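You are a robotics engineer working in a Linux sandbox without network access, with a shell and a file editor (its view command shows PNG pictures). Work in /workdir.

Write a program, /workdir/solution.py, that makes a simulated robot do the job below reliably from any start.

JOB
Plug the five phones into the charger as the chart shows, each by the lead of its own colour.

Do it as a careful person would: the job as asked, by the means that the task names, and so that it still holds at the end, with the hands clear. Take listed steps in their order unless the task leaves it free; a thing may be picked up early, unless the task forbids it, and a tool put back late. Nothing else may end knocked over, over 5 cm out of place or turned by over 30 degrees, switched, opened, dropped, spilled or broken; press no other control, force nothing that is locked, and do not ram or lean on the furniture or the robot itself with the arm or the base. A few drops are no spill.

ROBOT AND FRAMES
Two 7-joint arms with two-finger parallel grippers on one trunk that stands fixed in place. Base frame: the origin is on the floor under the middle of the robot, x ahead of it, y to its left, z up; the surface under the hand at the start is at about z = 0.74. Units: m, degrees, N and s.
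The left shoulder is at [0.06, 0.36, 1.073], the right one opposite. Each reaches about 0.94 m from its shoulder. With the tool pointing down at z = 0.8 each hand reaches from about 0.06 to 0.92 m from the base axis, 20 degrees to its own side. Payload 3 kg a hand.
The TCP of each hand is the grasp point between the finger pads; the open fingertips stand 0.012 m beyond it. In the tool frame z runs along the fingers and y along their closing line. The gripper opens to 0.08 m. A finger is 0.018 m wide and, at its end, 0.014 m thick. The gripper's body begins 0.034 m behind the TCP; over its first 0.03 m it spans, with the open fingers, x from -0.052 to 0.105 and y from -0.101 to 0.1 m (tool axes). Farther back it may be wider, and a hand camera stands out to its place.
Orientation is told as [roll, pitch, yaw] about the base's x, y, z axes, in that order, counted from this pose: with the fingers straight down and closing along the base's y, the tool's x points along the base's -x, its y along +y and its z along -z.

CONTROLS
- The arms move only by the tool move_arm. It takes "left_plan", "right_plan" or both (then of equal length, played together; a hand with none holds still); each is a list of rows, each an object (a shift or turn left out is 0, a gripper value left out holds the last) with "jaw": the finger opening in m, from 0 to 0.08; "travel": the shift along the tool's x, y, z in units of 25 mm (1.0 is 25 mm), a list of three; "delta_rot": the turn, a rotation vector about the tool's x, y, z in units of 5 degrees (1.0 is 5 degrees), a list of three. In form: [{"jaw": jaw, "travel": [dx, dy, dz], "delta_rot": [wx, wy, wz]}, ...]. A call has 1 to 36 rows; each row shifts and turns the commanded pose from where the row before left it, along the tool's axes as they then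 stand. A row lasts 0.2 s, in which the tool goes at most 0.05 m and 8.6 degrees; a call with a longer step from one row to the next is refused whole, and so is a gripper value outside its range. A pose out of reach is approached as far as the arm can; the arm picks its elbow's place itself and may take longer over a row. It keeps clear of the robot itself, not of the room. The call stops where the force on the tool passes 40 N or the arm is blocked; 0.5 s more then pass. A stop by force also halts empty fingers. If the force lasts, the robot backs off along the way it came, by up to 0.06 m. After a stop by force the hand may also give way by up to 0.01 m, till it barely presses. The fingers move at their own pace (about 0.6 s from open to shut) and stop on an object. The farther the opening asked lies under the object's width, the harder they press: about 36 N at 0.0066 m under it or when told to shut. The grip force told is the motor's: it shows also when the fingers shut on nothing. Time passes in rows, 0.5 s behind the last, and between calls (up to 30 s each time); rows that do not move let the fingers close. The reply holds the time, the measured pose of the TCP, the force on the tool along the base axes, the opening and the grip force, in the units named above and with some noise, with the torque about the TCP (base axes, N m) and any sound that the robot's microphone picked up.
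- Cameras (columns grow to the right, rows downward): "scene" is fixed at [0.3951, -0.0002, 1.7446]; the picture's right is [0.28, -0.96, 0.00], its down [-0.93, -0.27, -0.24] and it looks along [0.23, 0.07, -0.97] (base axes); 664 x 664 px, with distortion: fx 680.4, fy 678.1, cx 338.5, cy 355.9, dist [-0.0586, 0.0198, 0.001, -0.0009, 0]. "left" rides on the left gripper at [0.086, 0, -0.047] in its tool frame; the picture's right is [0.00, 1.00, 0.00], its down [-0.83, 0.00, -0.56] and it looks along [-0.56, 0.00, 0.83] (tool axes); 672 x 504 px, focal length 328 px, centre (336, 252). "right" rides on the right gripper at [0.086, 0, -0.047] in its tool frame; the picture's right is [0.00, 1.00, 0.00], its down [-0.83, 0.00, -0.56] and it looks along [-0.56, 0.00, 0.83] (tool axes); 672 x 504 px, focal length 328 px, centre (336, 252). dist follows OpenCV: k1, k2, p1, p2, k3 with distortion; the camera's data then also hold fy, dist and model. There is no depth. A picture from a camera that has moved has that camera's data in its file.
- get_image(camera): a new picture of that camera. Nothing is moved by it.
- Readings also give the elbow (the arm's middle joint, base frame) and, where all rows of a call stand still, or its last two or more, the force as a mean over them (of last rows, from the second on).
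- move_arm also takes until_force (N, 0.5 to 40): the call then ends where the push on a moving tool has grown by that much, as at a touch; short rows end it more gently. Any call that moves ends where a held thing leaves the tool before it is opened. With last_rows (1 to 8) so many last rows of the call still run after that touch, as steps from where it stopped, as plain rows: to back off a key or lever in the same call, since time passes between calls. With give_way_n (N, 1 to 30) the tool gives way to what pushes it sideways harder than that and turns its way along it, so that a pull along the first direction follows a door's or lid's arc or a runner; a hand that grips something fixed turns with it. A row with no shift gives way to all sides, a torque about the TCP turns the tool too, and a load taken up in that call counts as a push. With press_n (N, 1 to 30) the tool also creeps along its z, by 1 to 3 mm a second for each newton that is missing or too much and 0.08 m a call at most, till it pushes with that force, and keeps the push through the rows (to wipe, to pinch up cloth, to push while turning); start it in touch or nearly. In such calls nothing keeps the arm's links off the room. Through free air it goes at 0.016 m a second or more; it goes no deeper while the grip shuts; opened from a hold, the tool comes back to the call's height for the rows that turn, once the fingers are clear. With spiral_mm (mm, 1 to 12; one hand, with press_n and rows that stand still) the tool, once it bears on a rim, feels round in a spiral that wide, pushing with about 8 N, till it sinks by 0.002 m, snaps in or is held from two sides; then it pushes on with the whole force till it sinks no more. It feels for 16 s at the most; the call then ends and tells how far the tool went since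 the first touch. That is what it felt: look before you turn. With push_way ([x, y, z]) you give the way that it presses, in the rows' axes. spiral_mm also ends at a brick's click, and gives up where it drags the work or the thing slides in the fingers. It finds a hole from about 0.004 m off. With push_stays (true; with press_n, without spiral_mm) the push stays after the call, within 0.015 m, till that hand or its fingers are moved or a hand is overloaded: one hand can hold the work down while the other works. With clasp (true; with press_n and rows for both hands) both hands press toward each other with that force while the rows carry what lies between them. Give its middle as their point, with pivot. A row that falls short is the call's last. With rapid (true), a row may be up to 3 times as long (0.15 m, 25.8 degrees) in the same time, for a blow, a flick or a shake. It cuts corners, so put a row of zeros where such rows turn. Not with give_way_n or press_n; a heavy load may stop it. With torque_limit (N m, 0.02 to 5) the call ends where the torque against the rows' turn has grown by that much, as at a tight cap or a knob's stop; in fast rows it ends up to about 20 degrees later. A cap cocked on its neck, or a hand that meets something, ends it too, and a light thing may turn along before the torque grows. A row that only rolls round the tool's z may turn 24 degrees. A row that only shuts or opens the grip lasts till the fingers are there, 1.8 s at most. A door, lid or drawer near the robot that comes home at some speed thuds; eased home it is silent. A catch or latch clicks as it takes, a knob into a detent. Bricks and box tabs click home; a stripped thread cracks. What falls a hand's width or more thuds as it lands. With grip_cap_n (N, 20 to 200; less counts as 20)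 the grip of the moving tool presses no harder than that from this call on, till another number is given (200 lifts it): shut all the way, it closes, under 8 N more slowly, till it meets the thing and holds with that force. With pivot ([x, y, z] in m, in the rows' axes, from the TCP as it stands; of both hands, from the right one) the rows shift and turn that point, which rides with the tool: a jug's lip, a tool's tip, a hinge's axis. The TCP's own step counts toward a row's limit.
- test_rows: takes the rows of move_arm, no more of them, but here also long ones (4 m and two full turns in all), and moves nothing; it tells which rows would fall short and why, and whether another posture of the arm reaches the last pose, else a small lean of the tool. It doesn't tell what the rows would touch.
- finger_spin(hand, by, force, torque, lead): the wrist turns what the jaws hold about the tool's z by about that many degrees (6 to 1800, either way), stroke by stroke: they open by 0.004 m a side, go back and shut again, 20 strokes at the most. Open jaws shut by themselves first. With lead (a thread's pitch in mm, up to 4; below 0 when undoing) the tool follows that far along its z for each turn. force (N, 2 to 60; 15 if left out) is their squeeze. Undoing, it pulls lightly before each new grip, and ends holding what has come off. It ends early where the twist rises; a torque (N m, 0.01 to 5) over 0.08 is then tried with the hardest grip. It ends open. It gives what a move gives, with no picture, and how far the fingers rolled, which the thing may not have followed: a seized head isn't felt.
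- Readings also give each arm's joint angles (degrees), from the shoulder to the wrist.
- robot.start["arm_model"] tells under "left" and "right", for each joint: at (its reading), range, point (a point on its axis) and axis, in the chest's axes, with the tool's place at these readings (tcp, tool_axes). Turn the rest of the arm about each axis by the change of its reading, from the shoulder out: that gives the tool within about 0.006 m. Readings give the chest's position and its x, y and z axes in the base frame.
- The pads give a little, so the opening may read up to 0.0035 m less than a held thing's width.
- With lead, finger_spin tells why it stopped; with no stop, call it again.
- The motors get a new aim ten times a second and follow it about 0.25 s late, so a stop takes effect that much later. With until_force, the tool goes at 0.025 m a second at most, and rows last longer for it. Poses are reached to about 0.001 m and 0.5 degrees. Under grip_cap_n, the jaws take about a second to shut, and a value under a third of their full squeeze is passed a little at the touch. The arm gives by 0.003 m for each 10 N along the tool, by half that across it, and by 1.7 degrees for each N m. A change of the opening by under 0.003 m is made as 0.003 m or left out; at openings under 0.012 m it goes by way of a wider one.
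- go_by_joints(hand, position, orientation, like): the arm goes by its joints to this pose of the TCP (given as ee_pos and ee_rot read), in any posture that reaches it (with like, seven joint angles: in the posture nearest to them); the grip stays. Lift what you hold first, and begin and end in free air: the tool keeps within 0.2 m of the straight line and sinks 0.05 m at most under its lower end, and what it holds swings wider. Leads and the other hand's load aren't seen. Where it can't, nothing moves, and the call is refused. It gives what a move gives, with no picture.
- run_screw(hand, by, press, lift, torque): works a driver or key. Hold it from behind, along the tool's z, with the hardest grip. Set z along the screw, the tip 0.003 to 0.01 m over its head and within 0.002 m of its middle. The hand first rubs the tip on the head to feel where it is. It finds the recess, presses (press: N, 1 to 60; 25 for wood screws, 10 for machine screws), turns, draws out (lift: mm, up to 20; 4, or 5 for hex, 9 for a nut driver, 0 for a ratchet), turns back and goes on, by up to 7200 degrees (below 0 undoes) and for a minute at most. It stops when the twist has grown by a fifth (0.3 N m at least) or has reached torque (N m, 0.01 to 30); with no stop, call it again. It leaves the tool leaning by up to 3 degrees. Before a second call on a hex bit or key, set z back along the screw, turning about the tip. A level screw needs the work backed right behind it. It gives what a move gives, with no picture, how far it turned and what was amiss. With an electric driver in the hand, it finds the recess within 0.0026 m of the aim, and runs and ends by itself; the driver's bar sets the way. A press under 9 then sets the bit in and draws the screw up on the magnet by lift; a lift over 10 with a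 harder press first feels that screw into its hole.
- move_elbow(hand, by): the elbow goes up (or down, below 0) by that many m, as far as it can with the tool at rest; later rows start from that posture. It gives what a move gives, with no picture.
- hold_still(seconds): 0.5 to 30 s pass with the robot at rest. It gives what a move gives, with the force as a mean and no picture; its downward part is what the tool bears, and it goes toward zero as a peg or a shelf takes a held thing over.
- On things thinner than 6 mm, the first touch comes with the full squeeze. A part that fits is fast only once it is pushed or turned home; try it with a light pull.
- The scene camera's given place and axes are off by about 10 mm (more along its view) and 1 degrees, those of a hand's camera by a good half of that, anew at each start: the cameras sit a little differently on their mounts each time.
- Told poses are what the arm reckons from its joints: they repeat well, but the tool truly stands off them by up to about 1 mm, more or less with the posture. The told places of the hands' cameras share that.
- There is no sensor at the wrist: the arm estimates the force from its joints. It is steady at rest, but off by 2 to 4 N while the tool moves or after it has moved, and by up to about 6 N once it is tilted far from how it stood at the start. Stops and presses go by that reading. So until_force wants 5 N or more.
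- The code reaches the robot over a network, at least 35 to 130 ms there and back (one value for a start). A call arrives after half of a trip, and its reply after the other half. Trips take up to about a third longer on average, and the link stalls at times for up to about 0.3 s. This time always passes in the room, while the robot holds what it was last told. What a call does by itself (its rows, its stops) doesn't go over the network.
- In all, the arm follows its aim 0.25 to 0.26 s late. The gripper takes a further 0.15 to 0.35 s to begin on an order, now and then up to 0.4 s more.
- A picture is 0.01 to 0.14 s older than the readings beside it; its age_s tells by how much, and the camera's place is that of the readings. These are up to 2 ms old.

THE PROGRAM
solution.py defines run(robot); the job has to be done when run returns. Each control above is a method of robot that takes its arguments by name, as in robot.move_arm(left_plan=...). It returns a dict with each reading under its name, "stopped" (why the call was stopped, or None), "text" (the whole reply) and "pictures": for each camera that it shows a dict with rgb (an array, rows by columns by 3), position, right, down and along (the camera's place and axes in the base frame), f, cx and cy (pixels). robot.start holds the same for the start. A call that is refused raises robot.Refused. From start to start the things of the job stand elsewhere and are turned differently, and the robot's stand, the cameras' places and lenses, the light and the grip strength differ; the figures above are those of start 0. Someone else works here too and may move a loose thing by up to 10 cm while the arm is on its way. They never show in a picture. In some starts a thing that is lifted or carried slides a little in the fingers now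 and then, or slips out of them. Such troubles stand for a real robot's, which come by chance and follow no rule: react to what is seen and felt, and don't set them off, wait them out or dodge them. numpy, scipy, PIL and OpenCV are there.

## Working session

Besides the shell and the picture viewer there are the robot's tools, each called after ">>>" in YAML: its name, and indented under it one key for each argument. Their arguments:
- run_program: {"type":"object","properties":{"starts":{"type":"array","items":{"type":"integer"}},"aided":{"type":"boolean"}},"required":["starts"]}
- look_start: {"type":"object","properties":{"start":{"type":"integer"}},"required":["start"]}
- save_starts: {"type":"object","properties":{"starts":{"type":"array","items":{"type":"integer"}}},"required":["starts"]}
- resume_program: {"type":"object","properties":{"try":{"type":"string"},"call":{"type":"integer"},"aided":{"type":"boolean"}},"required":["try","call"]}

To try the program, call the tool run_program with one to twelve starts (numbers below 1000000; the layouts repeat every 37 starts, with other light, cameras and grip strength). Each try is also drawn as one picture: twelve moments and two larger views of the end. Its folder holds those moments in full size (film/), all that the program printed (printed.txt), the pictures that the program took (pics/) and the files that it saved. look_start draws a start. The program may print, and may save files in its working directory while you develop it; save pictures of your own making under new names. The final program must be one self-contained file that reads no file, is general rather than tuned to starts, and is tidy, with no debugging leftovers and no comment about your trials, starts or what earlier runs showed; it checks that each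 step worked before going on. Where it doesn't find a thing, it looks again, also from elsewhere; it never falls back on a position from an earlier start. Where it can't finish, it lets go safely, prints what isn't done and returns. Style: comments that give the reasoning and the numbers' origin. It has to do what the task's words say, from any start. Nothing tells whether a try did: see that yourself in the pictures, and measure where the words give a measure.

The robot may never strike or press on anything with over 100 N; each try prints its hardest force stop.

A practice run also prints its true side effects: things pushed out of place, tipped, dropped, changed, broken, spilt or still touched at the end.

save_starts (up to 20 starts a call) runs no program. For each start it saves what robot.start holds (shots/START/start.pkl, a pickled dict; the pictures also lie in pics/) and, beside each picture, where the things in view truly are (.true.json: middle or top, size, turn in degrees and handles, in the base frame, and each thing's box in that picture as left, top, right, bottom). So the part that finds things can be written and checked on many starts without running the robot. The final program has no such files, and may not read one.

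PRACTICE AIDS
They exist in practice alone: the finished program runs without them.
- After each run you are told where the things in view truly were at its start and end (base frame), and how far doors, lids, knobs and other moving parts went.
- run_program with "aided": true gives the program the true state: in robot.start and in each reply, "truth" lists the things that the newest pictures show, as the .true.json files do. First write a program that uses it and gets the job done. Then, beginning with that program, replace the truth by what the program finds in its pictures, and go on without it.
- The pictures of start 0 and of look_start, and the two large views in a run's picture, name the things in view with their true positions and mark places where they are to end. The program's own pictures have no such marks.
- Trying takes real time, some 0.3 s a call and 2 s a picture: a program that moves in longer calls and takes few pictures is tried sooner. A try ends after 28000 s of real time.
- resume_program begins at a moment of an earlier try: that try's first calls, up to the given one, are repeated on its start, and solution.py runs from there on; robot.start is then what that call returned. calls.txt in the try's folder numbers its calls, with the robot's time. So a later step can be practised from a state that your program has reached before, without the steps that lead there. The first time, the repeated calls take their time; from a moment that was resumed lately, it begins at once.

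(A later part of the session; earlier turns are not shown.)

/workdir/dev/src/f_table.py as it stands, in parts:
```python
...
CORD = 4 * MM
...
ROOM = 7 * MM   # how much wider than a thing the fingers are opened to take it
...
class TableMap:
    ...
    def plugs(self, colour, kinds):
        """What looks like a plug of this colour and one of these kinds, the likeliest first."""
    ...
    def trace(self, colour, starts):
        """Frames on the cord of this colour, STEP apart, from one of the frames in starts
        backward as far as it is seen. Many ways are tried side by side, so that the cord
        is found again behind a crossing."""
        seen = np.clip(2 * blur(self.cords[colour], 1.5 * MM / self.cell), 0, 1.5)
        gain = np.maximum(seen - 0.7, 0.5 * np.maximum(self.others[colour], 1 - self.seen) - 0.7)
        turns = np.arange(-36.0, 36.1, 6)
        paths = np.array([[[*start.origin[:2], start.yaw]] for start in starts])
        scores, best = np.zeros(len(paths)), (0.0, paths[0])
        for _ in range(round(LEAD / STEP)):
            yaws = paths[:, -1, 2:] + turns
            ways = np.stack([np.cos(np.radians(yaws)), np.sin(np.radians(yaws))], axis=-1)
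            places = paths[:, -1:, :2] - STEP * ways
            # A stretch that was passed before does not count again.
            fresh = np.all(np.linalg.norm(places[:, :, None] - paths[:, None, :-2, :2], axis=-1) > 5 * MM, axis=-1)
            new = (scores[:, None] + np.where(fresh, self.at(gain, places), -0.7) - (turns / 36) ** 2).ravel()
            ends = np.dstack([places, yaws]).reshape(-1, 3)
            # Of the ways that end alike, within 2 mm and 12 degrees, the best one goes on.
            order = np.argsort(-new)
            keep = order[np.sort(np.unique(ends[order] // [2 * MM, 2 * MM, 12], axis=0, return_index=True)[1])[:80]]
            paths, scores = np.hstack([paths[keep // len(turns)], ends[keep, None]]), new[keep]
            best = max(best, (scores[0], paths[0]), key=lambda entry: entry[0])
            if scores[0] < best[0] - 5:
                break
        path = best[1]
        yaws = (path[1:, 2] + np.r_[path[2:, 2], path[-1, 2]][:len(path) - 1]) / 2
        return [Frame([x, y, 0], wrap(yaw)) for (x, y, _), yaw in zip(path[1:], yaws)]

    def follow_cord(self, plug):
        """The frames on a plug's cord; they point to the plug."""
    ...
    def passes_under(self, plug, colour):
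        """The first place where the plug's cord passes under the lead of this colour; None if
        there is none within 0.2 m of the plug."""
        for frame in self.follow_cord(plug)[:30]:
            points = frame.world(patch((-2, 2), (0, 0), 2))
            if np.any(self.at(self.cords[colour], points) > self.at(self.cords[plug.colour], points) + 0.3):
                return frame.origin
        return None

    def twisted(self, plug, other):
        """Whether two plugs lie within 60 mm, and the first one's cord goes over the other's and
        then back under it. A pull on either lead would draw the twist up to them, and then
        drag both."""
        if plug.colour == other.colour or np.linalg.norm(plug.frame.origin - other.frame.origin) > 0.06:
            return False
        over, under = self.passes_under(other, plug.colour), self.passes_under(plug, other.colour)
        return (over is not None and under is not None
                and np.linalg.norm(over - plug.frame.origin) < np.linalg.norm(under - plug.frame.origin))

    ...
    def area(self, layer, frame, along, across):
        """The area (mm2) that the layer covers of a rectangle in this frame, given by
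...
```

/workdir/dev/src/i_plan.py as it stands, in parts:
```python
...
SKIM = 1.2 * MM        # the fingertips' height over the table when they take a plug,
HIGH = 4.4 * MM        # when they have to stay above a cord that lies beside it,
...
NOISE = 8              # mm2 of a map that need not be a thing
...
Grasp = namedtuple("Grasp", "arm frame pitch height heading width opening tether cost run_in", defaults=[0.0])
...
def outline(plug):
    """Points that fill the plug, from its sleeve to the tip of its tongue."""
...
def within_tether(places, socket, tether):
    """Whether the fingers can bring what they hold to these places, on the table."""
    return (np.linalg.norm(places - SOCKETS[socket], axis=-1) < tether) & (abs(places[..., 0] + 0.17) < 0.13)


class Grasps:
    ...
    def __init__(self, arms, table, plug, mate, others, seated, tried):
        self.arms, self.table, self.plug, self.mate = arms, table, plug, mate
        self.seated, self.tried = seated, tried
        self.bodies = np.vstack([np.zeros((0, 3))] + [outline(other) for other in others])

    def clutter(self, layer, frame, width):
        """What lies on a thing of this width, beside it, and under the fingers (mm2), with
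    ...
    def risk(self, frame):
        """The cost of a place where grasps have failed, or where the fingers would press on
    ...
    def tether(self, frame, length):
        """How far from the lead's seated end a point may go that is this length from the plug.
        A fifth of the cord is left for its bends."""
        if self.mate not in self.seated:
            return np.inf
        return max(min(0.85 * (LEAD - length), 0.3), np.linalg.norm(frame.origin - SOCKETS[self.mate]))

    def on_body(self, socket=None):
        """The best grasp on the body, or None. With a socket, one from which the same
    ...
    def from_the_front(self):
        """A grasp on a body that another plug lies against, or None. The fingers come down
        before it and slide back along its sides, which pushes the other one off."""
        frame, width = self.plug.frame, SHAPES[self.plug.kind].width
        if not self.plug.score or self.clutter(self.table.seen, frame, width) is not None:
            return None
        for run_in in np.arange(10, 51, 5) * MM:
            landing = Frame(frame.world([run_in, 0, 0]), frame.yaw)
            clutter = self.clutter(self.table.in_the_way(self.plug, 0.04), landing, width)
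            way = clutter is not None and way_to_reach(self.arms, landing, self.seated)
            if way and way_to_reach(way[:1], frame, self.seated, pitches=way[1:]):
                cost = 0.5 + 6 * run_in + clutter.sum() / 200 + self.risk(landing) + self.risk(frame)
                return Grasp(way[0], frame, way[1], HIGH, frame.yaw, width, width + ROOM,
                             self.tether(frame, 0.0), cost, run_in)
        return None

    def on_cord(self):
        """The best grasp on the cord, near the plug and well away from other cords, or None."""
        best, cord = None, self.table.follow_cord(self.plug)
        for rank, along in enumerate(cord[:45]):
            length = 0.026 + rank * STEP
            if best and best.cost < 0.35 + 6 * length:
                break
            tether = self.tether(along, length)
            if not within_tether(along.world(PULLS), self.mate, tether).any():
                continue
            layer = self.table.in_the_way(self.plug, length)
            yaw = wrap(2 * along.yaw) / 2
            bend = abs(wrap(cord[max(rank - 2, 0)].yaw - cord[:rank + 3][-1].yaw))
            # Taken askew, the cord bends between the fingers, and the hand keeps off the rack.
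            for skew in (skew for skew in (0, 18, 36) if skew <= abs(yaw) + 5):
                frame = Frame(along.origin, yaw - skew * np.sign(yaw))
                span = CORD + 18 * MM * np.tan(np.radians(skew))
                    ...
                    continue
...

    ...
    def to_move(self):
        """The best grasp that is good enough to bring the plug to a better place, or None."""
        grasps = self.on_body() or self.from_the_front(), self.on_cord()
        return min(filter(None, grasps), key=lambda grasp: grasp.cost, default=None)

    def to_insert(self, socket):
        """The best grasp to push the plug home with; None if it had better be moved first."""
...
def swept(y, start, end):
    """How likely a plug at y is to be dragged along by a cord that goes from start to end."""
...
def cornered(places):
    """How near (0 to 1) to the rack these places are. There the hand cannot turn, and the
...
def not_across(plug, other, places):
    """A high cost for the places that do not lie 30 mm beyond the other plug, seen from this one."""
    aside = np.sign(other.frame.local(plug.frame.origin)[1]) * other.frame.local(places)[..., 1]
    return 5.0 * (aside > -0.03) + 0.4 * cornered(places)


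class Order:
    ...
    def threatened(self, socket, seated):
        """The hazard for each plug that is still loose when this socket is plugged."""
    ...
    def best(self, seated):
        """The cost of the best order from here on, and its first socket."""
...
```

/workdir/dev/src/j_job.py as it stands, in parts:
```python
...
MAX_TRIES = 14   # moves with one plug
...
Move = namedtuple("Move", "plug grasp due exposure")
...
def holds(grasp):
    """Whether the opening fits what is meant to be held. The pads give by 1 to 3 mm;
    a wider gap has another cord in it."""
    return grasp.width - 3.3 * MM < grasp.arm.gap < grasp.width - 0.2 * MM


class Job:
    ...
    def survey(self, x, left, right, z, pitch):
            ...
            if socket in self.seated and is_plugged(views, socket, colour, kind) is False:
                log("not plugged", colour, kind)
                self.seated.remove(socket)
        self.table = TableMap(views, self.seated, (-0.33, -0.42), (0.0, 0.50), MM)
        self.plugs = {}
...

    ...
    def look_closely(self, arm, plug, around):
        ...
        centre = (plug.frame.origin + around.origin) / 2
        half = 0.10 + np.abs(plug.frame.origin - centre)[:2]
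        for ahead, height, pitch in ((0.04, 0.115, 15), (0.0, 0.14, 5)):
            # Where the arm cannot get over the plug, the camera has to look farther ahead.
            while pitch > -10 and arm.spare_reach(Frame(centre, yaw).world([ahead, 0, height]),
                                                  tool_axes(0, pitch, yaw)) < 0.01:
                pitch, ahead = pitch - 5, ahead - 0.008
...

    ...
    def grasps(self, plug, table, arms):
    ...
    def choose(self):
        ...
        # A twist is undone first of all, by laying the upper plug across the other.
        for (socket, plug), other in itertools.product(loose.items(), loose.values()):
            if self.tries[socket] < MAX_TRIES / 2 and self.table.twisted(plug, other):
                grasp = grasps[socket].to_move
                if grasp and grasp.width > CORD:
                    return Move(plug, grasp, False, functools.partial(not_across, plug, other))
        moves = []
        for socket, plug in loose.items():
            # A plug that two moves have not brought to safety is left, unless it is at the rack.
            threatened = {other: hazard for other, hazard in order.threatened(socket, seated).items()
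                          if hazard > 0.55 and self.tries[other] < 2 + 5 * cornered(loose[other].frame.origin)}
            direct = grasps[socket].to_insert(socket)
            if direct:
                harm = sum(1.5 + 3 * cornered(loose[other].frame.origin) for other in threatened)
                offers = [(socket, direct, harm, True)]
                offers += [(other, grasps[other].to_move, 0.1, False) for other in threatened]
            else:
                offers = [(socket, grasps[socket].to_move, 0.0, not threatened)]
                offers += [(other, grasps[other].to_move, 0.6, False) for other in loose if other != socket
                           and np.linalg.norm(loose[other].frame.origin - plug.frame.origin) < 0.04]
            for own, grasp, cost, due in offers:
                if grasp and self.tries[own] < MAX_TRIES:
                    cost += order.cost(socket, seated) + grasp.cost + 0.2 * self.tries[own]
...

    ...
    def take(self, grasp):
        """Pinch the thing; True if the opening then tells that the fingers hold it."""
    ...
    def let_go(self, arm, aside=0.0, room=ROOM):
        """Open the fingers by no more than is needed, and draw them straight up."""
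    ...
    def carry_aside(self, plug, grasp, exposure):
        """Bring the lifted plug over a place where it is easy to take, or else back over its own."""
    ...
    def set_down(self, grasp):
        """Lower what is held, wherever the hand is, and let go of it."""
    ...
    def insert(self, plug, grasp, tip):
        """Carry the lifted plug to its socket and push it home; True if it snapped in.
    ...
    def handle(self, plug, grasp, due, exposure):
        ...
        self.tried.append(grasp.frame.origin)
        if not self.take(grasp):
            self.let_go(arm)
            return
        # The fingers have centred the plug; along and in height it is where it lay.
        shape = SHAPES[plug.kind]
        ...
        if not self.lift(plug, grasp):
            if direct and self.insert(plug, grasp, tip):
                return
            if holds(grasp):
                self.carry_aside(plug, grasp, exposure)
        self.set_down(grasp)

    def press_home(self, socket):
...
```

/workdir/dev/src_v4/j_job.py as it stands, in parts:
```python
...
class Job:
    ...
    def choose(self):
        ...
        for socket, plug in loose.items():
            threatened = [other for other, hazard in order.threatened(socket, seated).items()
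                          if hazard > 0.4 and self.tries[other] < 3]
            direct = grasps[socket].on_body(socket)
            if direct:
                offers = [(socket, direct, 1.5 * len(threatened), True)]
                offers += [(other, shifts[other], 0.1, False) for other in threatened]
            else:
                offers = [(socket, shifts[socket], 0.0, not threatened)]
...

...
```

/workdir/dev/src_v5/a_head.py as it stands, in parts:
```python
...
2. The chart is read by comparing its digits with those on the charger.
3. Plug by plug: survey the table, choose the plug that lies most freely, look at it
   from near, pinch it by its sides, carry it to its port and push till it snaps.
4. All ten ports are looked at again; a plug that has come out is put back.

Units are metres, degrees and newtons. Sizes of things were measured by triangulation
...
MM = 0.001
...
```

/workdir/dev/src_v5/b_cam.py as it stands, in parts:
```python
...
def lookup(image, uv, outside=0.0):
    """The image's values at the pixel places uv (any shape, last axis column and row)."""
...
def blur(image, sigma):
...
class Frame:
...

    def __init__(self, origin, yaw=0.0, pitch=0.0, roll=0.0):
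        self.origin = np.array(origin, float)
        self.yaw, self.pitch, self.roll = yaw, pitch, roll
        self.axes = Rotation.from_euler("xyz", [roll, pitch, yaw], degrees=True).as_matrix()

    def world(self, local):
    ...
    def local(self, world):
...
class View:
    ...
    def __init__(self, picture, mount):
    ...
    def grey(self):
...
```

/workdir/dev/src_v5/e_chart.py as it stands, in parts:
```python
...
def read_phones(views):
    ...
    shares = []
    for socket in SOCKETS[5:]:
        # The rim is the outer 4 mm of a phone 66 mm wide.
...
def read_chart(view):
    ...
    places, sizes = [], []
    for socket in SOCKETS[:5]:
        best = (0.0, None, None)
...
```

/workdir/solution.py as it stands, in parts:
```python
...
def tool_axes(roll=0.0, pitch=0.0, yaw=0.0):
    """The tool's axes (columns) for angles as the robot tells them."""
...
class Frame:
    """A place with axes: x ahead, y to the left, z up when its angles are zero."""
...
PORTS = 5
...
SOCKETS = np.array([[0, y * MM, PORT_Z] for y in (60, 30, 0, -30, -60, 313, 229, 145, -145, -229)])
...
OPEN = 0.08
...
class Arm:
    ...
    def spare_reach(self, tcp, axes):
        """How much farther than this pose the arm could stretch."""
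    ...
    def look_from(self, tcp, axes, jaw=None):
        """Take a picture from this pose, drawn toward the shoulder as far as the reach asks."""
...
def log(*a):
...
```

```bash
cd /workdir; python3 - <<'E'
def sub(f,a,b):
    s=open(f).read(); assert s.count(a)==1,(f,a,s.count(a)); open(f,'w').write(s.replace(a,b))
F='dev/src/f_table.py'
sub(F,'''        there is none within 0.2 m of the plug."""
        for frame in self.follow_cord(plug)[:30]:''','''        there is none within 0.12 m of the plug."""
        for frame in self.follow_cord(plug)[:17]:''')
sub(F,'''        """Whether two plugs lie within 60 mm, and the first one's cord goes over the other's and
        then back under it. A pull on either lead would draw the twist up to them, and then
        drag both."""''','''        """Whether two plugs lie within 60 mm, and the first one's cord goes over the other's
        and then back under it."""''')
F='dev/src/i_plan.py'
sub(F,'''        self.bodies = np.vstack([np.zeros((0, 3))] + [outline(other) for other in others])
''','''        self.bodies = np.vstack([np.zeros((0, 3))] + [outline(other) for other in others])
        self.twisted_with = next((other for other in others if table.twisted(plug, other)), None)
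''')
sub(F,'''        grasps = self.on_body() or self.from_the_front(), self.on_cord()
        return min(filter(None, grasps), key=lambda grasp: grasp.cost, default=None)''',
'''        body = self.on_body() or self.from_the_front()
        # A pull on a twisted cord draws the twist tight, and drags both plugs.
        cord = None if body and self.twisted_with else self.on_cord()
        return min(filter(None, (body, cord)), key=lambda grasp: grasp.cost, default=None)''')
sub(F,'''    """A high cost for the places that do not lie 30 mm beyond the other plug, seen from this one."""
    aside = np.sign(other.frame.local(plug.frame.origin)[1]) * other.frame.local(places)[..., 1]
    return 5.0 * (aside > -0.03) + 0.4 * cornered(places)''','''    """A high cost for the places that do not lie about 50 mm beyond the other plug, seen from this one."""
    side = np.sign(other.frame.local(plug.frame.origin)[1])
    goal = other.frame.world([0, -0.05 * side, 0])
    return (np.linalg.norm(places - goal, axis=-1) / 0.03) ** 2 + cornered(places)''')
F='dev/src/j_job.py'
sub(F,'''        for (socket, plug), other in itertools.product(loose.items(), loose.values()):
            if self.tries[socket] < MAX_TRIES / 2 and self.table.twisted(plug, other):
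                grasp = grasps[socket].to_move
                if grasp and grasp.width > CORD:
                    return Move(plug, grasp, False, functools.partial(not_across, plug, other))
''','''        for socket, plug in loose.items():
            other = grasps[socket].twisted_with
            grasp = other and self.tries[socket] < MAX_TRIES / 2 and grasps[socket].to_move
            if grasp and grasp.width > CORD:
                return Move(plug, grasp, False, functools.partial(not_across, plug, other))
''')
E
cd dev; python3 t19.py $(for k in 0 5 7 8 9 12 13 14 15 20 25; do echo 033_start44:$k; done) 032_start60:0 2>&1 | sed 's/np.float64//g'; cd ..; echo "FOLDERS=['033_start44']" > dev/xf.py; dev/mk.sh dev/z_dev.py dev/xh.py dev/x22.py dev/xf.py; sed -n 283,287p runs/033_start44/calls.txt
```

```text
033_start44:0 [] | red small [-0.0538  0.3309] True 0.013000000000000001 0.0 0.0 (array([-0.1027,  0.3413]), -25)
033_start44:5 [('blue', 'large', 'green', [((0.35), 0.0), ((0.56), (0.01)), ((1.17), 0.0)])] | blue large [-0.0755 -0.0475] False 0.017 0.0 0.35 (array([-0.0955,  0.0321]), 25)
033_start44:7 [('blue', 'large', 'green', [None, ((0.62), (0.02)), ((1.2), 0.0)])] | blue large [-0.0729 -0.0428] False 0.017 0.02 0.62 (array([-0.09,  0.03]), 10)
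033_start44:8 [('blue', 'large', 'green', [None, ((0.66), (0.025)), ((1.05), 0.0)])] | blue large [-0.1035 -0.0072] False 0.017 0.025 0.66 (array([-0.12,  0.06]), 11)
033_start44:9 [('blue', 'large', 'green', [None, ((1.22), (0.03)), ((1.03), 0.0)])] | blue large [-0.1015 -0.0053] False 0.017 0.03 1.22 (array([-0.11,  0.06]), 10)
033_start44:12 [('blue', 'large', 'green', [None, ((1.22), (0.04)), ((0.9), 0.0)])] | blue large [-0.1357 -0.038 ] False 0.017 0.04 1.22 (array([-0.17,  0.02]), 25)
033_start44:13 [('blue', 'large', 'green', [None, ((1.28), (0.04)), ((0.92), 0.0)])] | blue large [-0.1658 -0.043 ] False 0.017 0.04 1.28 (array([-0.18,  0.02]), 10)
033_start44:14 [('blue', 'large', 'green', [None, ((0.71), (0.035)), ((0.94), 0.0)])] | blue large [-0.157  -0.0026] False 0.017 0.035 0.71 (array([-0.12,  0.05]), -25)
033_start44:15 [('blue', 'large', 'green', [None, ((1.13), (0.035)), ((0.85), 0.0)])] | blue large [-0.1533 -0.0291] False 0.017 0.035 1.13 (array([-0.18,  0.03]), 18)
033_start44:20 [('blue', 'large', 'green', [None, ((2.72), (0.04)), ((0.83), 0.0)])] | blue large [-0.1135 -0.0232] False 0.017 0.04 2.72 (array([-0.14,  0.03]), 25)
033_start44:25 [('blue', 'large', 'green', [None, ((1.21), (0.035)), ((0.85), 0.0)])] | blue large [-0.1455 -0.043 ] False 0.017 0.035 1.21 (array([-0.18,  0.01]), 23)
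032_start60:0 [] | red small [-0.114  0.317] True 0.013000000000000001 0.0 0.0 (array([-0.1328,  0.3311]), -22)
1604 solution.py
283 517.2 s move_arm
284 518.4 s move_arm
285 520.8 s move_arm
286 520.9 s get_image
287 524.1 s move_arm
```

>>> resume_program:
  try: "033_start44"
  call: 284
  aided: true

```text
start 44: the program ran to its end; ended at 1555 s after 545 calls; force stops 0; side effects: none; picture: runs/034_start44/film.png
truly, at the start (base frame, m): red charging lead middle [0.549, 0.193, 0.742]; red small plug middle [0.683, 0.174, 0.744], turned -112.0 degrees; red large plug middle [0.66, 0.115, 0.744], turned -112.0 degrees; yellow charging lead middle [0.484, 0.044, 0.742]; yellow small plug middle [0.62, 0.041, 0.744], turned -105.0 degrees; yellow large plug middle [0.604, -0.021, 0.744], turned -105.0 degrees; green charging lead middle [0.533, -0.203, 0.743]; green small plug middle [0.63, -0.102, 0.744], turned -58.0 degrees; green large plug middle [0.656, -0.159, 0.744], turned -58.0 degrees; blue charging lead middle [0.545, -0.28, 0.743]; blue small plug middle [0.678, -0.27, 0.744], turned -77.0 degrees; blue large plug middle [0.662, -0.208, 0.744], turned -70.0 degrees; white charging lead middle [0.542, -0.409, 0.742]; white small plug middle [0.673, -0.373, 0.744], turned -61.0 degrees; white large plug middle [0.642, -0.317, 0.744], turned -61.0 degrees; phone body middle [0.527, -0.668, 0.748], turned -90.0 degrees
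truly, at the end (base frame, m): red charging lead middle [0.609, 0.036, 0.758]; red small plug middle [0.726, 0.157, 0.774], turned -90.0 degrees; red large plug middle [0.725, -0.094, 0.774], turned -97.0 degrees; yellow charging lead middle [0.607, -0.064, 0.756]; yellow small plug middle [0.725, 0.071, 0.774], turned -76.0 degrees; yellow large plug middle [0.726, -0.157, 0.774], turned -85.0 degrees; green charging lead middle [0.554, -0.037, 0.749]; green small plug middle [0.726, -0.011, 0.774], turned -90.0 degrees; green large plug middle [0.595, -0.091, 0.745], turned -54.0 degrees; blue charging lead middle [0.554, -0.241, 0.749]; blue small plug middle [0.726, -0.301, 0.774], turned -90.0 degrees; blue large plug middle [0.605, -0.115, 0.745], turned -85.0 degrees; white charging lead middle [0.603, -0.285, 0.757]; white small plug middle [0.726, -0.385, 0.774], turned -90.0 degrees; white large plug middle [0.726, -0.186, 0.774], turned -87.0 degrees; boxed battery middle [0.649, 0.36, 0.748], turned -90.0 degrees
truly, parts that move: brown box right side turns from 90 (shut) to 0 (open) degrees: 0 at the start, 0 to 0 on the way, 0 at the end
/workdir/runs/033_start44 518.4
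no loose plug can be seen and taken
MB 226 moves 29 {0: 0, 1: 14, 3: 0, 4: 14, 5: 0, 6: 0, 7: 0, 8: 0, 9: 0}
```

```bash
cd /workdir; python3 dev/lg.py runs/034_start44 | cut -c1-1800; head -24 runs/034_start44/log.txt; python3 dev/mont.py v/a.png 3 0.6 runs/034_start44/map0[0-8].png
```

```text
034_start44: #0 bL -136,-38,0 R WAIT MOVE p-10 high c1.1 gap10.8 | #1 bL -159,-35,2 R WAIT MOVE p-10 high c1.0 gap10.8 | #2 bL -172,-32,7 R WAIT MOVE p-10 high c0.7 gap10.8 | #3 bL -179,-29,13 R WAIT MOVE p-10 high c1.7 gap10.8 | #4 bL -186,-27,19 R WAIT MOVE p-10 high c1.7 gap10.8 | #5 bL -190,-25,26 R WAIT MOVE p-10 high c1.7 gap10.8 | #6 bL -198,-27,33 R WAIT MOVE p-10 high c1.7 gap13.2 | #7 gL -219,-14,81 R [spread 0.0201] MOVE p-10 high c0.9 ->-150,-10,25 | #8 gL -156,-10,38 R [spread 0.0204] MOVE p-10 high c0.6 ->-200,10,25 | #9 gL -209,5,44 R [spread 0.021] MOVE p-10 high c0.6 ->-150,-10,25 | #10 gL -156,-13,29 R cord MOVEcord@-228,-22 p0 c0.9 gap2.4 ->-190,24,-78 | #11 gL -118,24,27 R cord nearl0.79 MOVEcord@-192,17 p0 c0.9 gap2.1 ->-150,79,-74 | #12 bL -81,47,-4 R cord MOVEcord@-156,37 p0 c0.8 gap2.4 ->-163,-38,35 | #13 gL -106,29,45 R cord MOVE p-10 high c0.6 ->-200,30,1 | #14 bL -171,20,-9 R MOVE p-10 high c0.7 ->-160,-10,-21 | #15 gL -179,24,27 L cord MOVEcord@-250,25 p0 c0.9 gap2.4 ->-207,66,-86 | #16 bL -127,22,-19 R MOVE p-10 high c1.1 ->-160,-10,-25 [not plugged yellow large] | #17 yL -138,-117,-89 R D p-10 high no2 (0,0,2)no7 (8,0,1.3)OK10 | #18 gL -173,26,26 L cord MOVEcord@-246,34 p0 c1.0 gap2.1 ->-191,86,-86 | #19 gL -121,48,7 R WAIT MOVE p-10 high c0.7 ->-175,89,11 | #20 bL -172,66,2 R MOVE p-10 high c0.6 ->-190,0,-25 | #21 gL -208,42,27 R cord MOVE p-10 high c0.5 ->-145,72,25 | #22 bL -134,56,12 R MOVE p-10 high c0.6 ->-170,-10,-13 | #23 gL -174,37,33 R [spread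 0.0207] MOVE p-10 high c0.3 ->-145,62,25 | #24 bL -139,44,16 R MOVE p-10 high c0.7 ->-170,-20,-11 | #25 gL -182,22,42 R [spread 0.021] MOVE p-10 high c0.3 ->-143,59,25 | #26 gL -141,59,32 R WAIT cord MOVEcord@-218,47 p0 c0.9 gap2.4 ->-205,74,-66 | #27 bL -128,45,-6 R MOVE p-10 high c1.7 ->-1
== survey 0 [0, 2, 3, 5, 6, 7, 8, 9] t 522
blue large [-0.136 -0.038] 0.5 right False 0.017 1.18
  near large [-0.135 -0.039] 0.75 0.95 pitch 15
  grasp False [-0.135 -0.039] 0.0 -10 4.4 0.017 1.1
  down [34.56  0.52  0.37] None
  gap 0.0108
== survey 1 [0, 2, 3, 5, 6, 7, 8, 9] t 552
blue large [-0.159 -0.035] 2.25 right False 0.017 1.14
  near large [-0.159 -0.036] 2.25 0.95 pitch 15
  grasp False [-0.159 -0.036] 0.0 -10 4.4 0.017 1.01
  down [35.23  0.92 -0.63] None
  gap 0.0108
== survey 2 [0, 2, 3, 5, 6, 7, 8, 9] t 582
blue large [-0.172 -0.032] 7.0 right False 0.017 0.75
  near large [-0.172 -0.032] 7.75 0.94 pitch 15
  grasp False [-0.172 -0.032] 0.0 -10 4.4 0.017 0.71
  down [34.64  4.49  0.07] None
  gap 0.0108
== survey 3 [0, 2, 3, 5, 6, 7, 8, 9] t 609
blue large [-0.179 -0.029] 13.0 right False 0.017 0.68
  near large [-0.179 -0.029] 13.75 0.94 pitch 15
  grasp False [-0.179 -0.029] 0.0 -10 4.4 0.017 1.68
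  down [29.29  7.13 -0.33] None
  gap 0.0108
```

View /workdir/v/a.png

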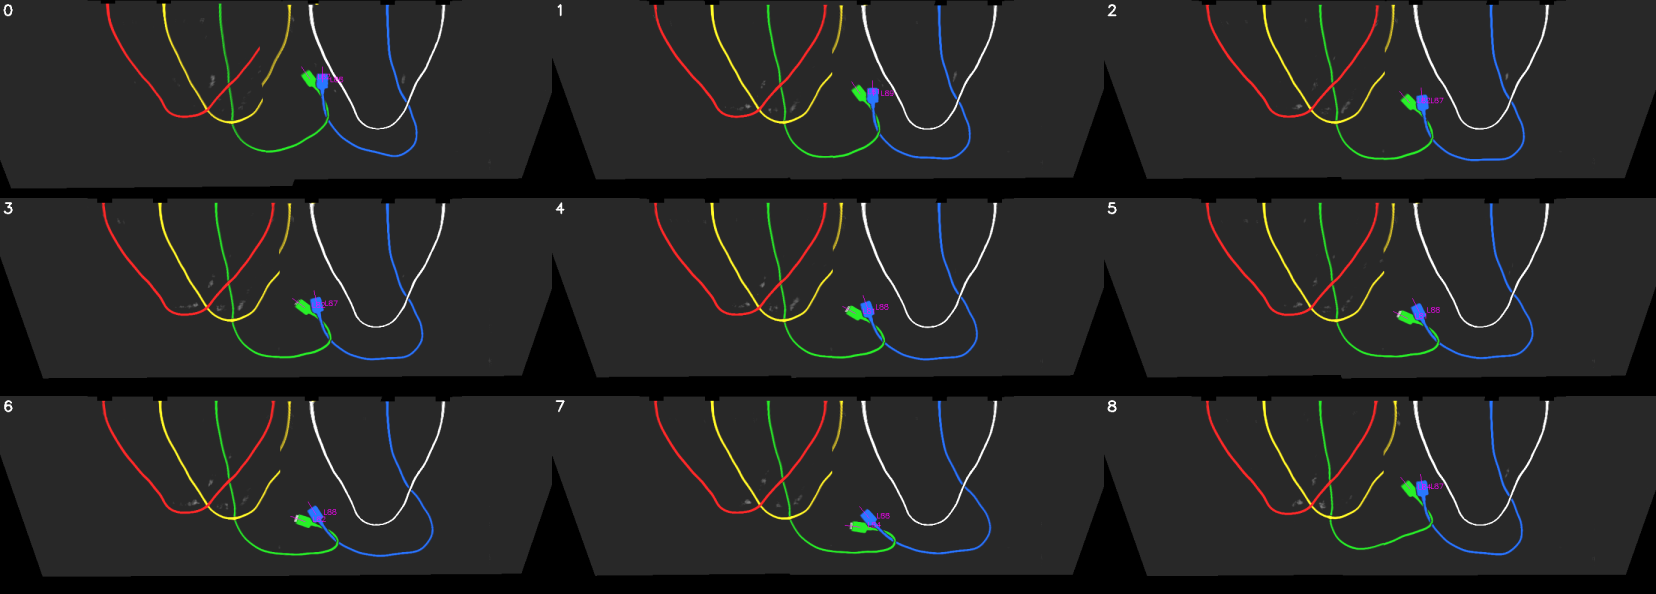

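```bash
cd /workdir; python3 - <<'E'
def sub(f,a,b):
    s=open(f).read(); assert s.count(a)==1,(f,a,s.count(a)); open(f,'w').write(s.replace(a,b))
F='dev/src/i_plan.py'
sub(F,'''                return Grasp(way[0], frame, way[1], HIGH, frame.yaw, width, width + ROOM,
                             self.tether(frame, 0.0), cost, run_in)''','''                return Grasp(way[0], frame, way[1], HIGH if clutter.sum() > NOISE else SKIM, frame.yaw,
                             width, width + ROOM, self.tether(frame, 0.0), cost, run_in)''')
F='dev/src/j_job.py'
sub(F,'''    a wider gap has another cord in it."""
    return grasp.width - 3.3 * MM < grasp.arm.gap < grasp.width - 0.2 * MM''','''    a wider gap has another cord in it."""
    # Fingers that come from the front may push the plug back, and get its tongue, 5 mm narrower.
    narrowest = grasp.width - (5 * MM if grasp.run_in else 0)
    return narrowest - 3.3 * MM < grasp.arm.gap < grasp.width - 0.2 * MM''')
E
dev/mk.sh dev/z_dev.py dev/xh.py dev/x22.py dev/xf.py
```

```text
1606 solution.py
```

>>> resume_program:
  try: "033_start44"
  call: 284
  aided: true

```text
start 44: the program ran to its end; ended at 872 s after 184 calls; force stops 0; side effects: none; picture: runs/035_start44/film.png
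truly, at the start (base frame, m): red charging lead middle [0.549, 0.193, 0.742]; red small plug middle [0.683, 0.174, 0.744], turned -112.0 degrees; red large plug middle [0.66, 0.115, 0.744], turned -112.0 degrees; yellow charging lead middle [0.484, 0.044, 0.742]; yellow small plug middle [0.62, 0.041, 0.744], turned -105.0 degrees; yellow large plug middle [0.604, -0.021, 0.744], turned -105.0 degrees; green charging lead middle [0.533, -0.203, 0.743]; green small plug middle [0.63, -0.102, 0.744], turned -58.0 degrees; green large plug middle [0.656, -0.159, 0.744], turned -58.0 degrees; blue charging lead middle [0.545, -0.28, 0.743]; blue small plug middle [0.678, -0.27, 0.744], turned -77.0 degrees; blue large plug middle [0.662, -0.208, 0.744], turned -70.0 degrees; white charging lead middle [0.542, -0.409, 0.742]; white small plug middle [0.673, -0.373, 0.744], turned -61.0 degrees; white large plug middle [0.642, -0.317, 0.744], turned -61.0 degrees; phone body middle [0.527, -0.668, 0.748], turned -90.0 degrees
truly, at the end (base frame, m): red charging lead middle [0.611, 0.032, 0.758]; red small plug middle [0.726, 0.157, 0.774], turned -90.0 degrees; red large plug middle [0.727, -0.096, 0.774], turned -90.0 degrees; yellow charging lead middle [0.607, -0.042, 0.757]; yellow small plug middle [0.726, 0.073, 0.774], turned -90.0 degrees; yellow large plug middle [0.726, -0.156, 0.775], turned -91.0 degrees; green charging lead middle [0.598, -0.064, 0.756]; green small plug middle [0.726, -0.011, 0.774], turned -90.0 degrees; green large plug middle [0.727, -0.125, 0.774], turned -90.0 degrees; blue charging lead middle [0.598, -0.273, 0.756]; blue small plug middle [0.726, -0.3, 0.774], turned -90.0 degrees; blue large plug middle [0.727, -0.216,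 0.774], turned -90.0 degrees; white charging lead middle [0.603, -0.285, 0.757]; white small plug middle [0.726, -0.385, 0.774], turned -90.0 degrees; white large plug middle [0.727, -0.186, 0.774], turned -90.0 degrees; boxed battery middle [0.649, 0.36, 0.748], turned -90.0 degrees
truly, parts that move: brown box right front ear turns from 90 (shut) to 0 (open) degrees: -0 at the start, -0 to -0 on the way, -0 at the end; brown box right side turns from 90 (shut) to 0 (open) degrees: 0 at the start, 0 to 0 on the way, 0 at the end; brown box inner wall turns from 90 (shut) to 0 (open) degrees: -0 at the start, -0 to -0 on the way, -0 at the end; brown box wall top turns from 90 (shut) to 0 (open) degrees: -0 at the start, -0 to -0 on the way, -0 at the end
/workdir/runs/033_start44 518.4
done
MB 219 moves 5 {0: 0, 1: 3, 2: 0, 3: 0, 4: 2, 5: 0, 6: 0, 7: 0, 8: 0, 9: 0}
```

```bash
cd /workdir; python3 dev/lg.py runs/035_start44 | cut -c1-1800; python3 dev/mont.py v/a.png 3 0.6 runs/035_start44/map0[0-8].png
```

```text
035_start44: #0 bL -136,-38,0 R WAIT MOVE p-10 high c1.1 gap10.8 ->-160,20,23 | #1 gL -163,-67,-15 R WAIT MOVE p-10 high ->-123,9,21 | #2 gL -115,6,19 R WAIT MOVE p-10 ->-133,19,24 | #3 gL -122,13,22 R [spread 0.0204] D p-10 high OK10 | #4 bL -177,13,52 R D p-10 high OK10 | #5 9:-0 8:0 4:6 3:6 2:6 1:6 0:6 7:0 6:0 5:0 | #6
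```

View /workdir/v/a.png

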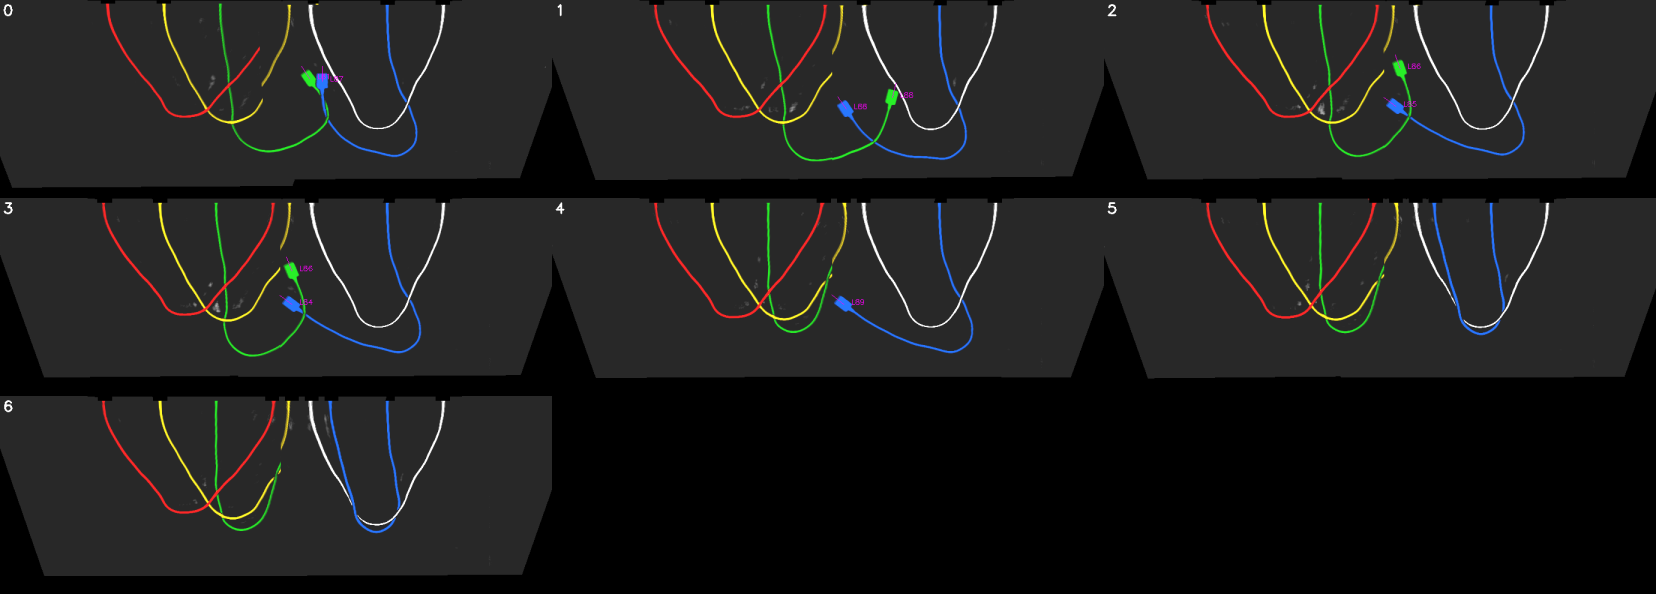

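```bash
cd /workdir; python3 - <<'E'
def sub(f,a,b,n=1):
    s=open(f).read(); assert s.count(a)==n,(f,a,s.count(a)); open(f,'w').write(s.replace(a,b))
sub('dev/src/a_head.py','''3. Plug by plug: survey the table, choose the plug that lies most freely, look at it
   from near, pinch it by its sides, carry it to its port and push till it snaps.
4. All ten ports are looked at again; a plug that has come out is put back.
''','''3. Move by move: survey the table, choose a plug, look at it from near, pinch it by its
   sides, carry it to its socket and push till it snaps. A plug that lies badly, or that
   another lead would bury, is first laid elsewhere, if need be by a pull on its cord.
4. All ten plugs are pressed home and looked at; one that has come out is put back.
''')
sub('dev/src/e_chart.py','SOCKETS[5:]','SOCKETS[PORTS:]')
sub('dev/src/e_chart.py','SOCKETS[:5]','SOCKETS[:PORTS]')
sub('dev/src/j_job.py','self.tries[socket] < MAX_TRIES / 2 and','self.tries[socket] < MAX_TRIES - 4 and')
E
awk 'length>108 && !/log\(/ {print FILENAME":"FNR": "length": "$0}' dev/src/*.py; python3 -m pyflakes solution.py 2>&1 | head; python3 -m pycodestyle --version; grep -n "^# -----" -B3 solution.py | head -60
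```

```text
dev/src/f_table.py:159: 115:             fresh = np.all(np.linalg.norm(places[:, :, None] - paths[:, None, :-2, :2], axis=-1) > 5 * MM, axis=-1)
dev/src/f_table.py:160: 110:             new = (scores[:, None] + np.where(fresh, self.at(gain, places), -0.7) - (turns / 36) ** 2).ravel()
dev/src/f_table.py:164: 116:             keep = order[np.sort(np.unique(ends[order] // [2 * MM, 2 * MM, 12], axis=0, return_index=True)[1])[:80]]
dev/src/i_plan.py:25: 110: Grasp = namedtuple("Grasp", "arm frame pitch height heading width opening tether cost run_in", defaults=[0.0])
dev/src/i_plan.py:86: 109:     return (np.linalg.norm(places - SOCKETS[socket], axis=-1) < tether) & (abs(places[..., 0] + 0.17) < 0.13)
dev/src/i_plan.py:196: 109:                 cost = 0.35 + 6 * length + skew / 120 + (bend / 80) ** 2 + clutter[2] / 30 + self.risk(frame)
dev/src/i_plan.py:197: 114:                 if way and self.table.at(self.table.seen, frame.origin) > 0.5 and not (best and best.cost < cost):
dev/src/i_plan.py:264: 117:         shifted = (socket < PORTS) * cornered(places) * (y > min(start, goal) - 0.07) * (y < max(start, goal) + 0.07)
dev/src/i_plan.py:307: 110:         harm = sum(swept(self.places[other][1], places[:, 1], goal) for other in self.threatened(own, seated))
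dev/src/i_plan.py:330: 113:         clutter = sum(table.area(layer, spot, (-15 - margin, 20 + margin), 15 + margin) for margin in (0, 8, 18))
dev/src/j_job.py:101: 110:             view = arm.look_from(Frame(centre, yaw).world([ahead, 0, height]), tool_axes(0, pitch, yaw), OPEN)
dev/src/j_job.py:135: 111:                           if hazard > 0.55 and self.tries[other] < 2 + 5 * cornered(loose[other].frame.origin)}
python3.13: No module named pyflakes
26-TABLE_Z = 0.74
27-
28-
29:# ---------------------------------------------------------------- geometry and pictures
--
129-    return k[..., 0] + np.clip((after - before) / (2 * bend), -1, 1)
130-
131-
132:# ---------------------------------------------------------------- finger pads
--
191-                           for picture, points, uv, normal in edges])
192-
193-
194:# ---------------------------------------------------------------- the rack
--
312-    return *unpack(p), int(np.sum(off < 2.0))
313-
314-
315:# ---------------------------------------------------------------- colours and the chart
--
404-    plug = grid(np.arange(-56, -36), np.arange(-7, 14)).reshape(-1, 2) * size
405-    return name_colours(np.array([lookup(tint, place + plug).mean(axis=0) for place in places]))
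406-
407:# ---------------------------------------------------------------- the leads on the table
--
640-        return bool(np.mean(rgb.min(axis=1) > np.maximum(0.55, 0.8 * rgb.max(axis=1))) > 0.5)
641-    return bool(tints(rgb[None])[..., COLOURS.index(colour)].mean() > 0.5)
642-
643:# ---------------------------------------------------------------- the arms
--
749-            self.move((above, self.axes), (place, self.frame.axes.T @ tool_axes()), rest=0)
750-            self.parked = True
751-
752:# ---------------------------------------------------------------- getting to know the place
--
817-                    for socket, colour in enumerate(charts[0] + phones)}
818-    raise Unfinished("the chart or the phones' colours could not be read")
819-
820:# ---------------------------------------------------------------- planning a grasp
--
1030-        return grasp if grasp and grasp.cost < self.to_move.cost + 1 else None
1031-
1032-
1033:# ---------------------------------------------------------------- planning the order
--
1168-            reachable.append(goal)
1169-    return reachable[0] if reachable else None
1170-
1171:# ---------------------------------------------------------------- the job
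python3.13: No module named pycodestyle
```

```bash
cd /workdir; python3 - <<'E'
def sub(f,a,b,n=1):
    s=open(f).read(); assert s.count(a)==n,(f,a,s.count(a)); open(f,'w').write(s.replace(a,b))
F='dev/src/f_table.py'
sub(F,'''            fresh = np.all(np.linalg.norm(places[:, :, None] - paths[:, None, :-2, :2], axis=-1) > 5 * MM, axis=-1)
            new = (scores[:, None] + np.where(fresh, self.at(gain, places), -0.7) - (turns / 36) ** 2).ravel()
''','''            passed = np.linalg.norm(places[:, :, None] - paths[:, None, :-2, :2], axis=-1) <= 5 * MM
            gained = np.where(passed.any(axis=-1), -0.7, self.at(gain, places))
            new = (scores[:, None] + gained - (turns / 36) ** 2).ravel()
''')
sub(F,'''            keep = order[np.sort(np.unique(ends[order] // [2 * MM, 2 * MM, 12], axis=0, return_index=True)[1])[:80]]
''','''            _, firsts = np.unique(ends[order] // [2 * MM, 2 * MM, 12], axis=0, return_index=True)
            keep = order[np.sort(firsts)[:80]]
''')
sub(F,'''        gain = np.maximum(seen - 0.7, 0.5 * np.maximum(self.others[colour], 1 - self.seen) - 0.7)
        turns = np.arange(-36.0, 36.1, 6)
''','''        # A step on the cord gains up to 0.8, a hidden one loses 0.2, one on bare table 0.7.
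        gain = np.maximum(seen - 0.7, 0.5 * np.maximum(self.others[colour], 1 - self.seen) - 0.7)
        # 36 degrees in a step is a bend of 10 mm radius, the tightest that a cord takes.
        turns = np.arange(-36.0, 36.1, 6)
''')
F='dev/src/i_plan.py'
sub(F,'''Grasp = namedtuple("Grasp", "arm frame pitch height heading width opening tether cost run_in", defaults=[0.0])''',
'''Grasp = namedtuple("Grasp", "arm frame pitch height heading width opening tether cost run_in",
                   defaults=[0.0])''')
sub(F,'''    return (np.linalg.norm(places - SOCKETS[socket], axis=-1) < tether) & (abs(places[..., 0] + 0.17) < 0.13)''',
'''    x = places[..., 0]
    return (np.linalg.norm(places - SOCKETS[socket], axis=-1) < tether) & (x > -0.3) & (x < -0.04)''')
sub(F,'''    """Whether the fingers can bring what they hold to these places, on the table."""''',
'''    """Whether the fingers can bring what they hold to these places: the cord is long enough,
    and they are clear of the rack and of the table's edge."""''')
sub(F,'''                cost = 0.35 + 6 * length + skew / 120 + (bend / 80) ** 2 + clutter[2] / 30 + self.risk(frame)
                if way and self.table.at(self.table.seen, frame.origin) > 0.5 and not (best and best.cost < cost):
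''','''                cost = least + skew / 120 + (bend / 80) ** 2 + clutter[2] / 30 + self.risk(frame)
                seen = self.table.at(self.table.seen, frame.origin) > 0.5
                if way and seen and not (best and best.cost < cost):
''')
sub(F,'''            if best and best.cost < 0.35 + 6 * length:
''','''            # The farther from the plug the cord is taken, the less surely the plug follows.
            least = 0.35 + 6 * length
            if best and best.cost < least:
''')
sub(F,'''        shifted = (socket < PORTS) * cornered(places) * (y > min(start, goal) - 0.07) * (y < max(start, goal) + 0.07)
''','''        on_the_way = (y > min(start, goal) - 0.07) & (y < max(start, goal) + 0.07)
        shifted = (socket < PORTS) * cornered(places) * on_the_way
''')
sub(F,'''        harm = sum(swept(self.places[other][1], places[:, 1], goal) for other in self.threatened(own, seated))
        return worst + harm + 0.3 * swept(mate, places[:, 1], goal) + 0.4 * cornered(places)''',
'''        y = places[:, 1]
        harm = sum(swept(self.places[other][1], y, goal) for other in self.threatened(own, seated))
        return worst + harm + 0.3 * swept(mate, y, goal) + 0.4 * cornered(places)''')
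sub(F,'''        clutter = sum(table.area(layer, spot, (-15 - margin, 20 + margin), 15 + margin) for margin in (0, 8, 18))
''','''        # Things count three times on the plug's own place, and once where the fingers go.
        clutter = sum(table.area(layer, spot, (-15 - margin, 20 + margin), 15 + margin)
                      for margin in (0, 8, 18))
''')
sub(F,'''        A fifth of the cord is left for its bends."""''','''        A seventh of the cord is left for its bends."""''')
sub(F,'''    """A high cost for the places that do not lie about 50 mm beyond the other plug, seen from this one."""''',
'''    """A cost for places that grows with their distance from where the plug has crossed the
    other one, and lies 50 mm beyond it with room for a finger between them."""''')
F='dev/src/j_job.py'
sub(F,'''            view = arm.look_from(Frame(centre, yaw).world([ahead, 0, height]), tool_axes(0, pitch, yaw), OPEN)
''','''            view = arm.look_from(spot.world([ahead, 0, height]), tool_axes(0, pitch, yaw), OPEN)
''')
sub(F,'''            while pitch > -10 and arm.spare_reach(Frame(centre, yaw).world([ahead, 0, height]),
''','''            while pitch > -10 and arm.spare_reach(spot.world([ahead, 0, height]),
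''')
sub(F,'''        half = 0.10 + np.abs(plug.frame.origin - centre)[:2]
''','''        spot, half = Frame(centre, yaw), 0.10 + np.abs(plug.frame.origin - centre)[:2]
''')
sub(F,'''            threatened = {other: hazard for other, hazard in order.threatened(socket, seated).items()
                          if hazard > 0.55 and self.tries[other] < 2 + 5 * cornered(loose[other].frame.origin)}
            direct = grasps[socket].to_insert(socket)
            if direct:
                harm = sum(1.5 + 3 * cornered(loose[other].frame.origin) for other in threatened)
''','''            threatened = [other for other, hazard in order.threatened(socket, seated).items()
                          if hazard > 0.55 and self.tries[other] < 2 + 5 * at_rack[other]]
            direct = grasps[socket].to_insert(socket)
            # Either this plug goes in or is laid better, or one that is in its way is taken away.
            if direct:
                harm = sum(1.5 + 3 * at_rack[other] for other in threatened)
''')
sub(F,'''        moves = []
        for socket, plug in loose.items():
''','''        at_rack = {socket: cornered(plug.frame.origin) for socket, plug in loose.items()}
        moves = []
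        for socket, plug in loose.items():
''')
# operator messages
sub(F,'''                log("not plugged", colour, kind)
''','''                log("not plugged", colour, kind)
                print(f"The {kind} {colour} plug has come out again.")
''')
sub(F,'''        if not self.take(grasp):
            self.let_go(arm)
''','''        if not self.take(grasp):
            print(f"The fingers did not get hold of the {plug.kind} {plug.colour} plug.")
            self.let_go(arm)
''')
sub(F,'''            if direct and self.insert(plug, grasp, tip):
                return
            if holds(grasp):
                self.carry_aside(plug, grasp, exposure)
        self.set_down(grasp)
''','''            if direct:
                if self.insert(plug, grasp, tip):
                    return
                print(f"The {plug.kind} {plug.colour} plug did not go in, and has to be taken anew.")
            if holds(grasp):
                self.carry_aside(plug, grasp, exposure)
        if not holds(grasp):
            print(f"The {plug.kind} {plug.colour} plug has slipped in the fingers, or out of them.")
        self.set_down(grasp)
''')
for f in 'fghij':
    import glob; F=glob.glob('dev/src/%s_*.py'%f)[0]; s=open(F).read()
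    open(F,'w').write('\n\n'+s.lstrip('\n'))
E
cat > dev/final.sh <<'E'
#!/bin/bash
cd /workdir; cat dev/src/*.py | grep -vE '^\s*(log\(|snap\(self, views\)|finish\(job\))' > solution.py; python3 -m py_compile solution.py && wc -l solution.py
E
chmod +x dev/final.sh; dev/final.sh; grep -nE "log\(|snap\(|finish\(|open\(|truth" solution.py; awk 'length>108' solution.py; python3 - <<'E'
import ast,re
s=open('/workdir/solution.py').read(); t=ast.parse(s)
names=[n.name for n in ast.walk(t) if isinstance(n,(ast.FunctionDef,ast.ClassDef))]+[x.id for n in t.body if isinstance(n,ast.Assign) for tt in n.targets for x in ast.walk(tt) if isinstance(x,ast.Name)]
print([n for n in names if len(re.findall(r'\b'+n+r'\b',s))<2])
# unused locals / args
for f in ast.walk(t):
    if isinstance(f,ast.FunctionDef):
        st={x.id for x in ast.walk(f) if isinstance(x,ast.Name) and isinstance(x.ctx,ast.Store)}|{a.arg for a in f.args.args}
        ld={x.id for x in ast.walk(f) if isinstance(x,ast.Name) and isinstance(x.ctx,ast.Load)}
        if st-ld-{'_','self'}: print(f.name,st-ld-{'_','self'})
at={x.attr for x in ast.walk(t) if isinstance(x,ast.Attribute) and isinstance(x.ctx,ast.Store)}
print(at-{x.attr for x in ast.walk(t) if isinstance(x,ast.Attribute) and isinstance(x.ctx,ast.Load)})
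print(re.findall(r'\n\n\n\n',s))
E
cd dev; python3 t19.py 033_start44:0 033_start44:5 033_start44:12 033_start37:6 033_start46:8 2>&1 | sed 's/np.float64//g'
```

```text
1552 solution.py
164:        light = np.log(blur(view.grey(), 1.5) + 10)
224:            light = np.log(view.grey() + 10)
257:    patch = np.log(lookup(view.grey(), uv) + 20)
['run']
{'roll'}
[]
033_start44:0 [] | red small [-0.0538  0.3309] True 0.013000000000000001 0.0 0.0 (array([-0.1027,  0.3413]), -25)
033_start44:5 [('blue', 'large', 'green', [((0.35), 0.0), ((0.56), (0.01)), ((1.17), 0.0)])] | blue large [-0.0755 -0.0475] False 0.017 0.0 0.35 (array([-0.0955,  0.0321]), 25)
033_start44:12 [('blue', 'large', 'green', [None, ((1.22), (0.04)), ((0.9), 0.0)])] | blue large [-0.1357 -0.038 ] False 0.017 0.04 1.22 (array([-0.17,  0.02]), 25)
033_start37:6 [] | green small [-0.0754  0.0915] True 0.013000000000000001 0.0 0.0 (array([-0.1027,  0.1213]), -25)
033_start46:8 [] | blue large [-0.1195 -0.0127] True 0.017 0.0 0.0 (array([-0.1027, -0.0213]), 25)
```

```bash
cd /workdir; grep -n "roll\|\.pitch" dev/src/*.py | grep -v "grasp.pitch"; python3 - <<'E'
def sub(f,a,b,n=1):
    s=open(f).read(); assert s.count(a)==n,(f,a,s.count(a)); open(f,'w').write(s.replace(a,b))
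sub('dev/src/b_cam.py','''    def __init__(self, origin, yaw=0.0, pitch=0.0, roll=0.0):
        self.origin = np.array(origin, float)
        self.yaw, self.pitch, self.roll = yaw, pitch, roll
        self.axes = Rotation.from_euler("xyz", [roll, pitch, yaw], degrees=True).as_matrix()''','''    def __init__(self, origin, yaw=0.0, pitch=0.0):
        self.origin, self.yaw = np.array(origin, float), yaw
        self.axes = Rotation.from_euler("xyz", [0.0, pitch, yaw], degrees=True).as_matrix()''')
sub('dev/src/d_rack.py','''    patch = np.log(lookup(view.grey(), uv) + 20)
    score = blur(cv2.matchTemplate(patch, pattern''','''    light = np.log(lookup(view.grey(), uv) + 20)
    score = blur(cv2.matchTemplate(light, pattern''')
E
rm -rf dev/src_v6; cp -r dev/src dev/src_v6; dev/mk.sh dev/z_dev.py
```

```text
dev/src/b_cam.py:4:def tool_axes(roll=0.0, pitch=0.0, yaw=0.0):
dev/src/b_cam.py:6:    turn = Rotation.from_euler("xyz", [roll, pitch, yaw], degrees=True).as_matrix()
dev/src/b_cam.py:46:    def __init__(self, origin, yaw=0.0, pitch=0.0, roll=0.0):
dev/src/b_cam.py:48:        self.yaw, self.pitch, self.roll = yaw, pitch, roll
dev/src/b_cam.py:49:        self.axes = Rotation.from_euler("xyz", [roll, pitch, yaw], degrees=True).as_matrix()
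1583 solution.py
```

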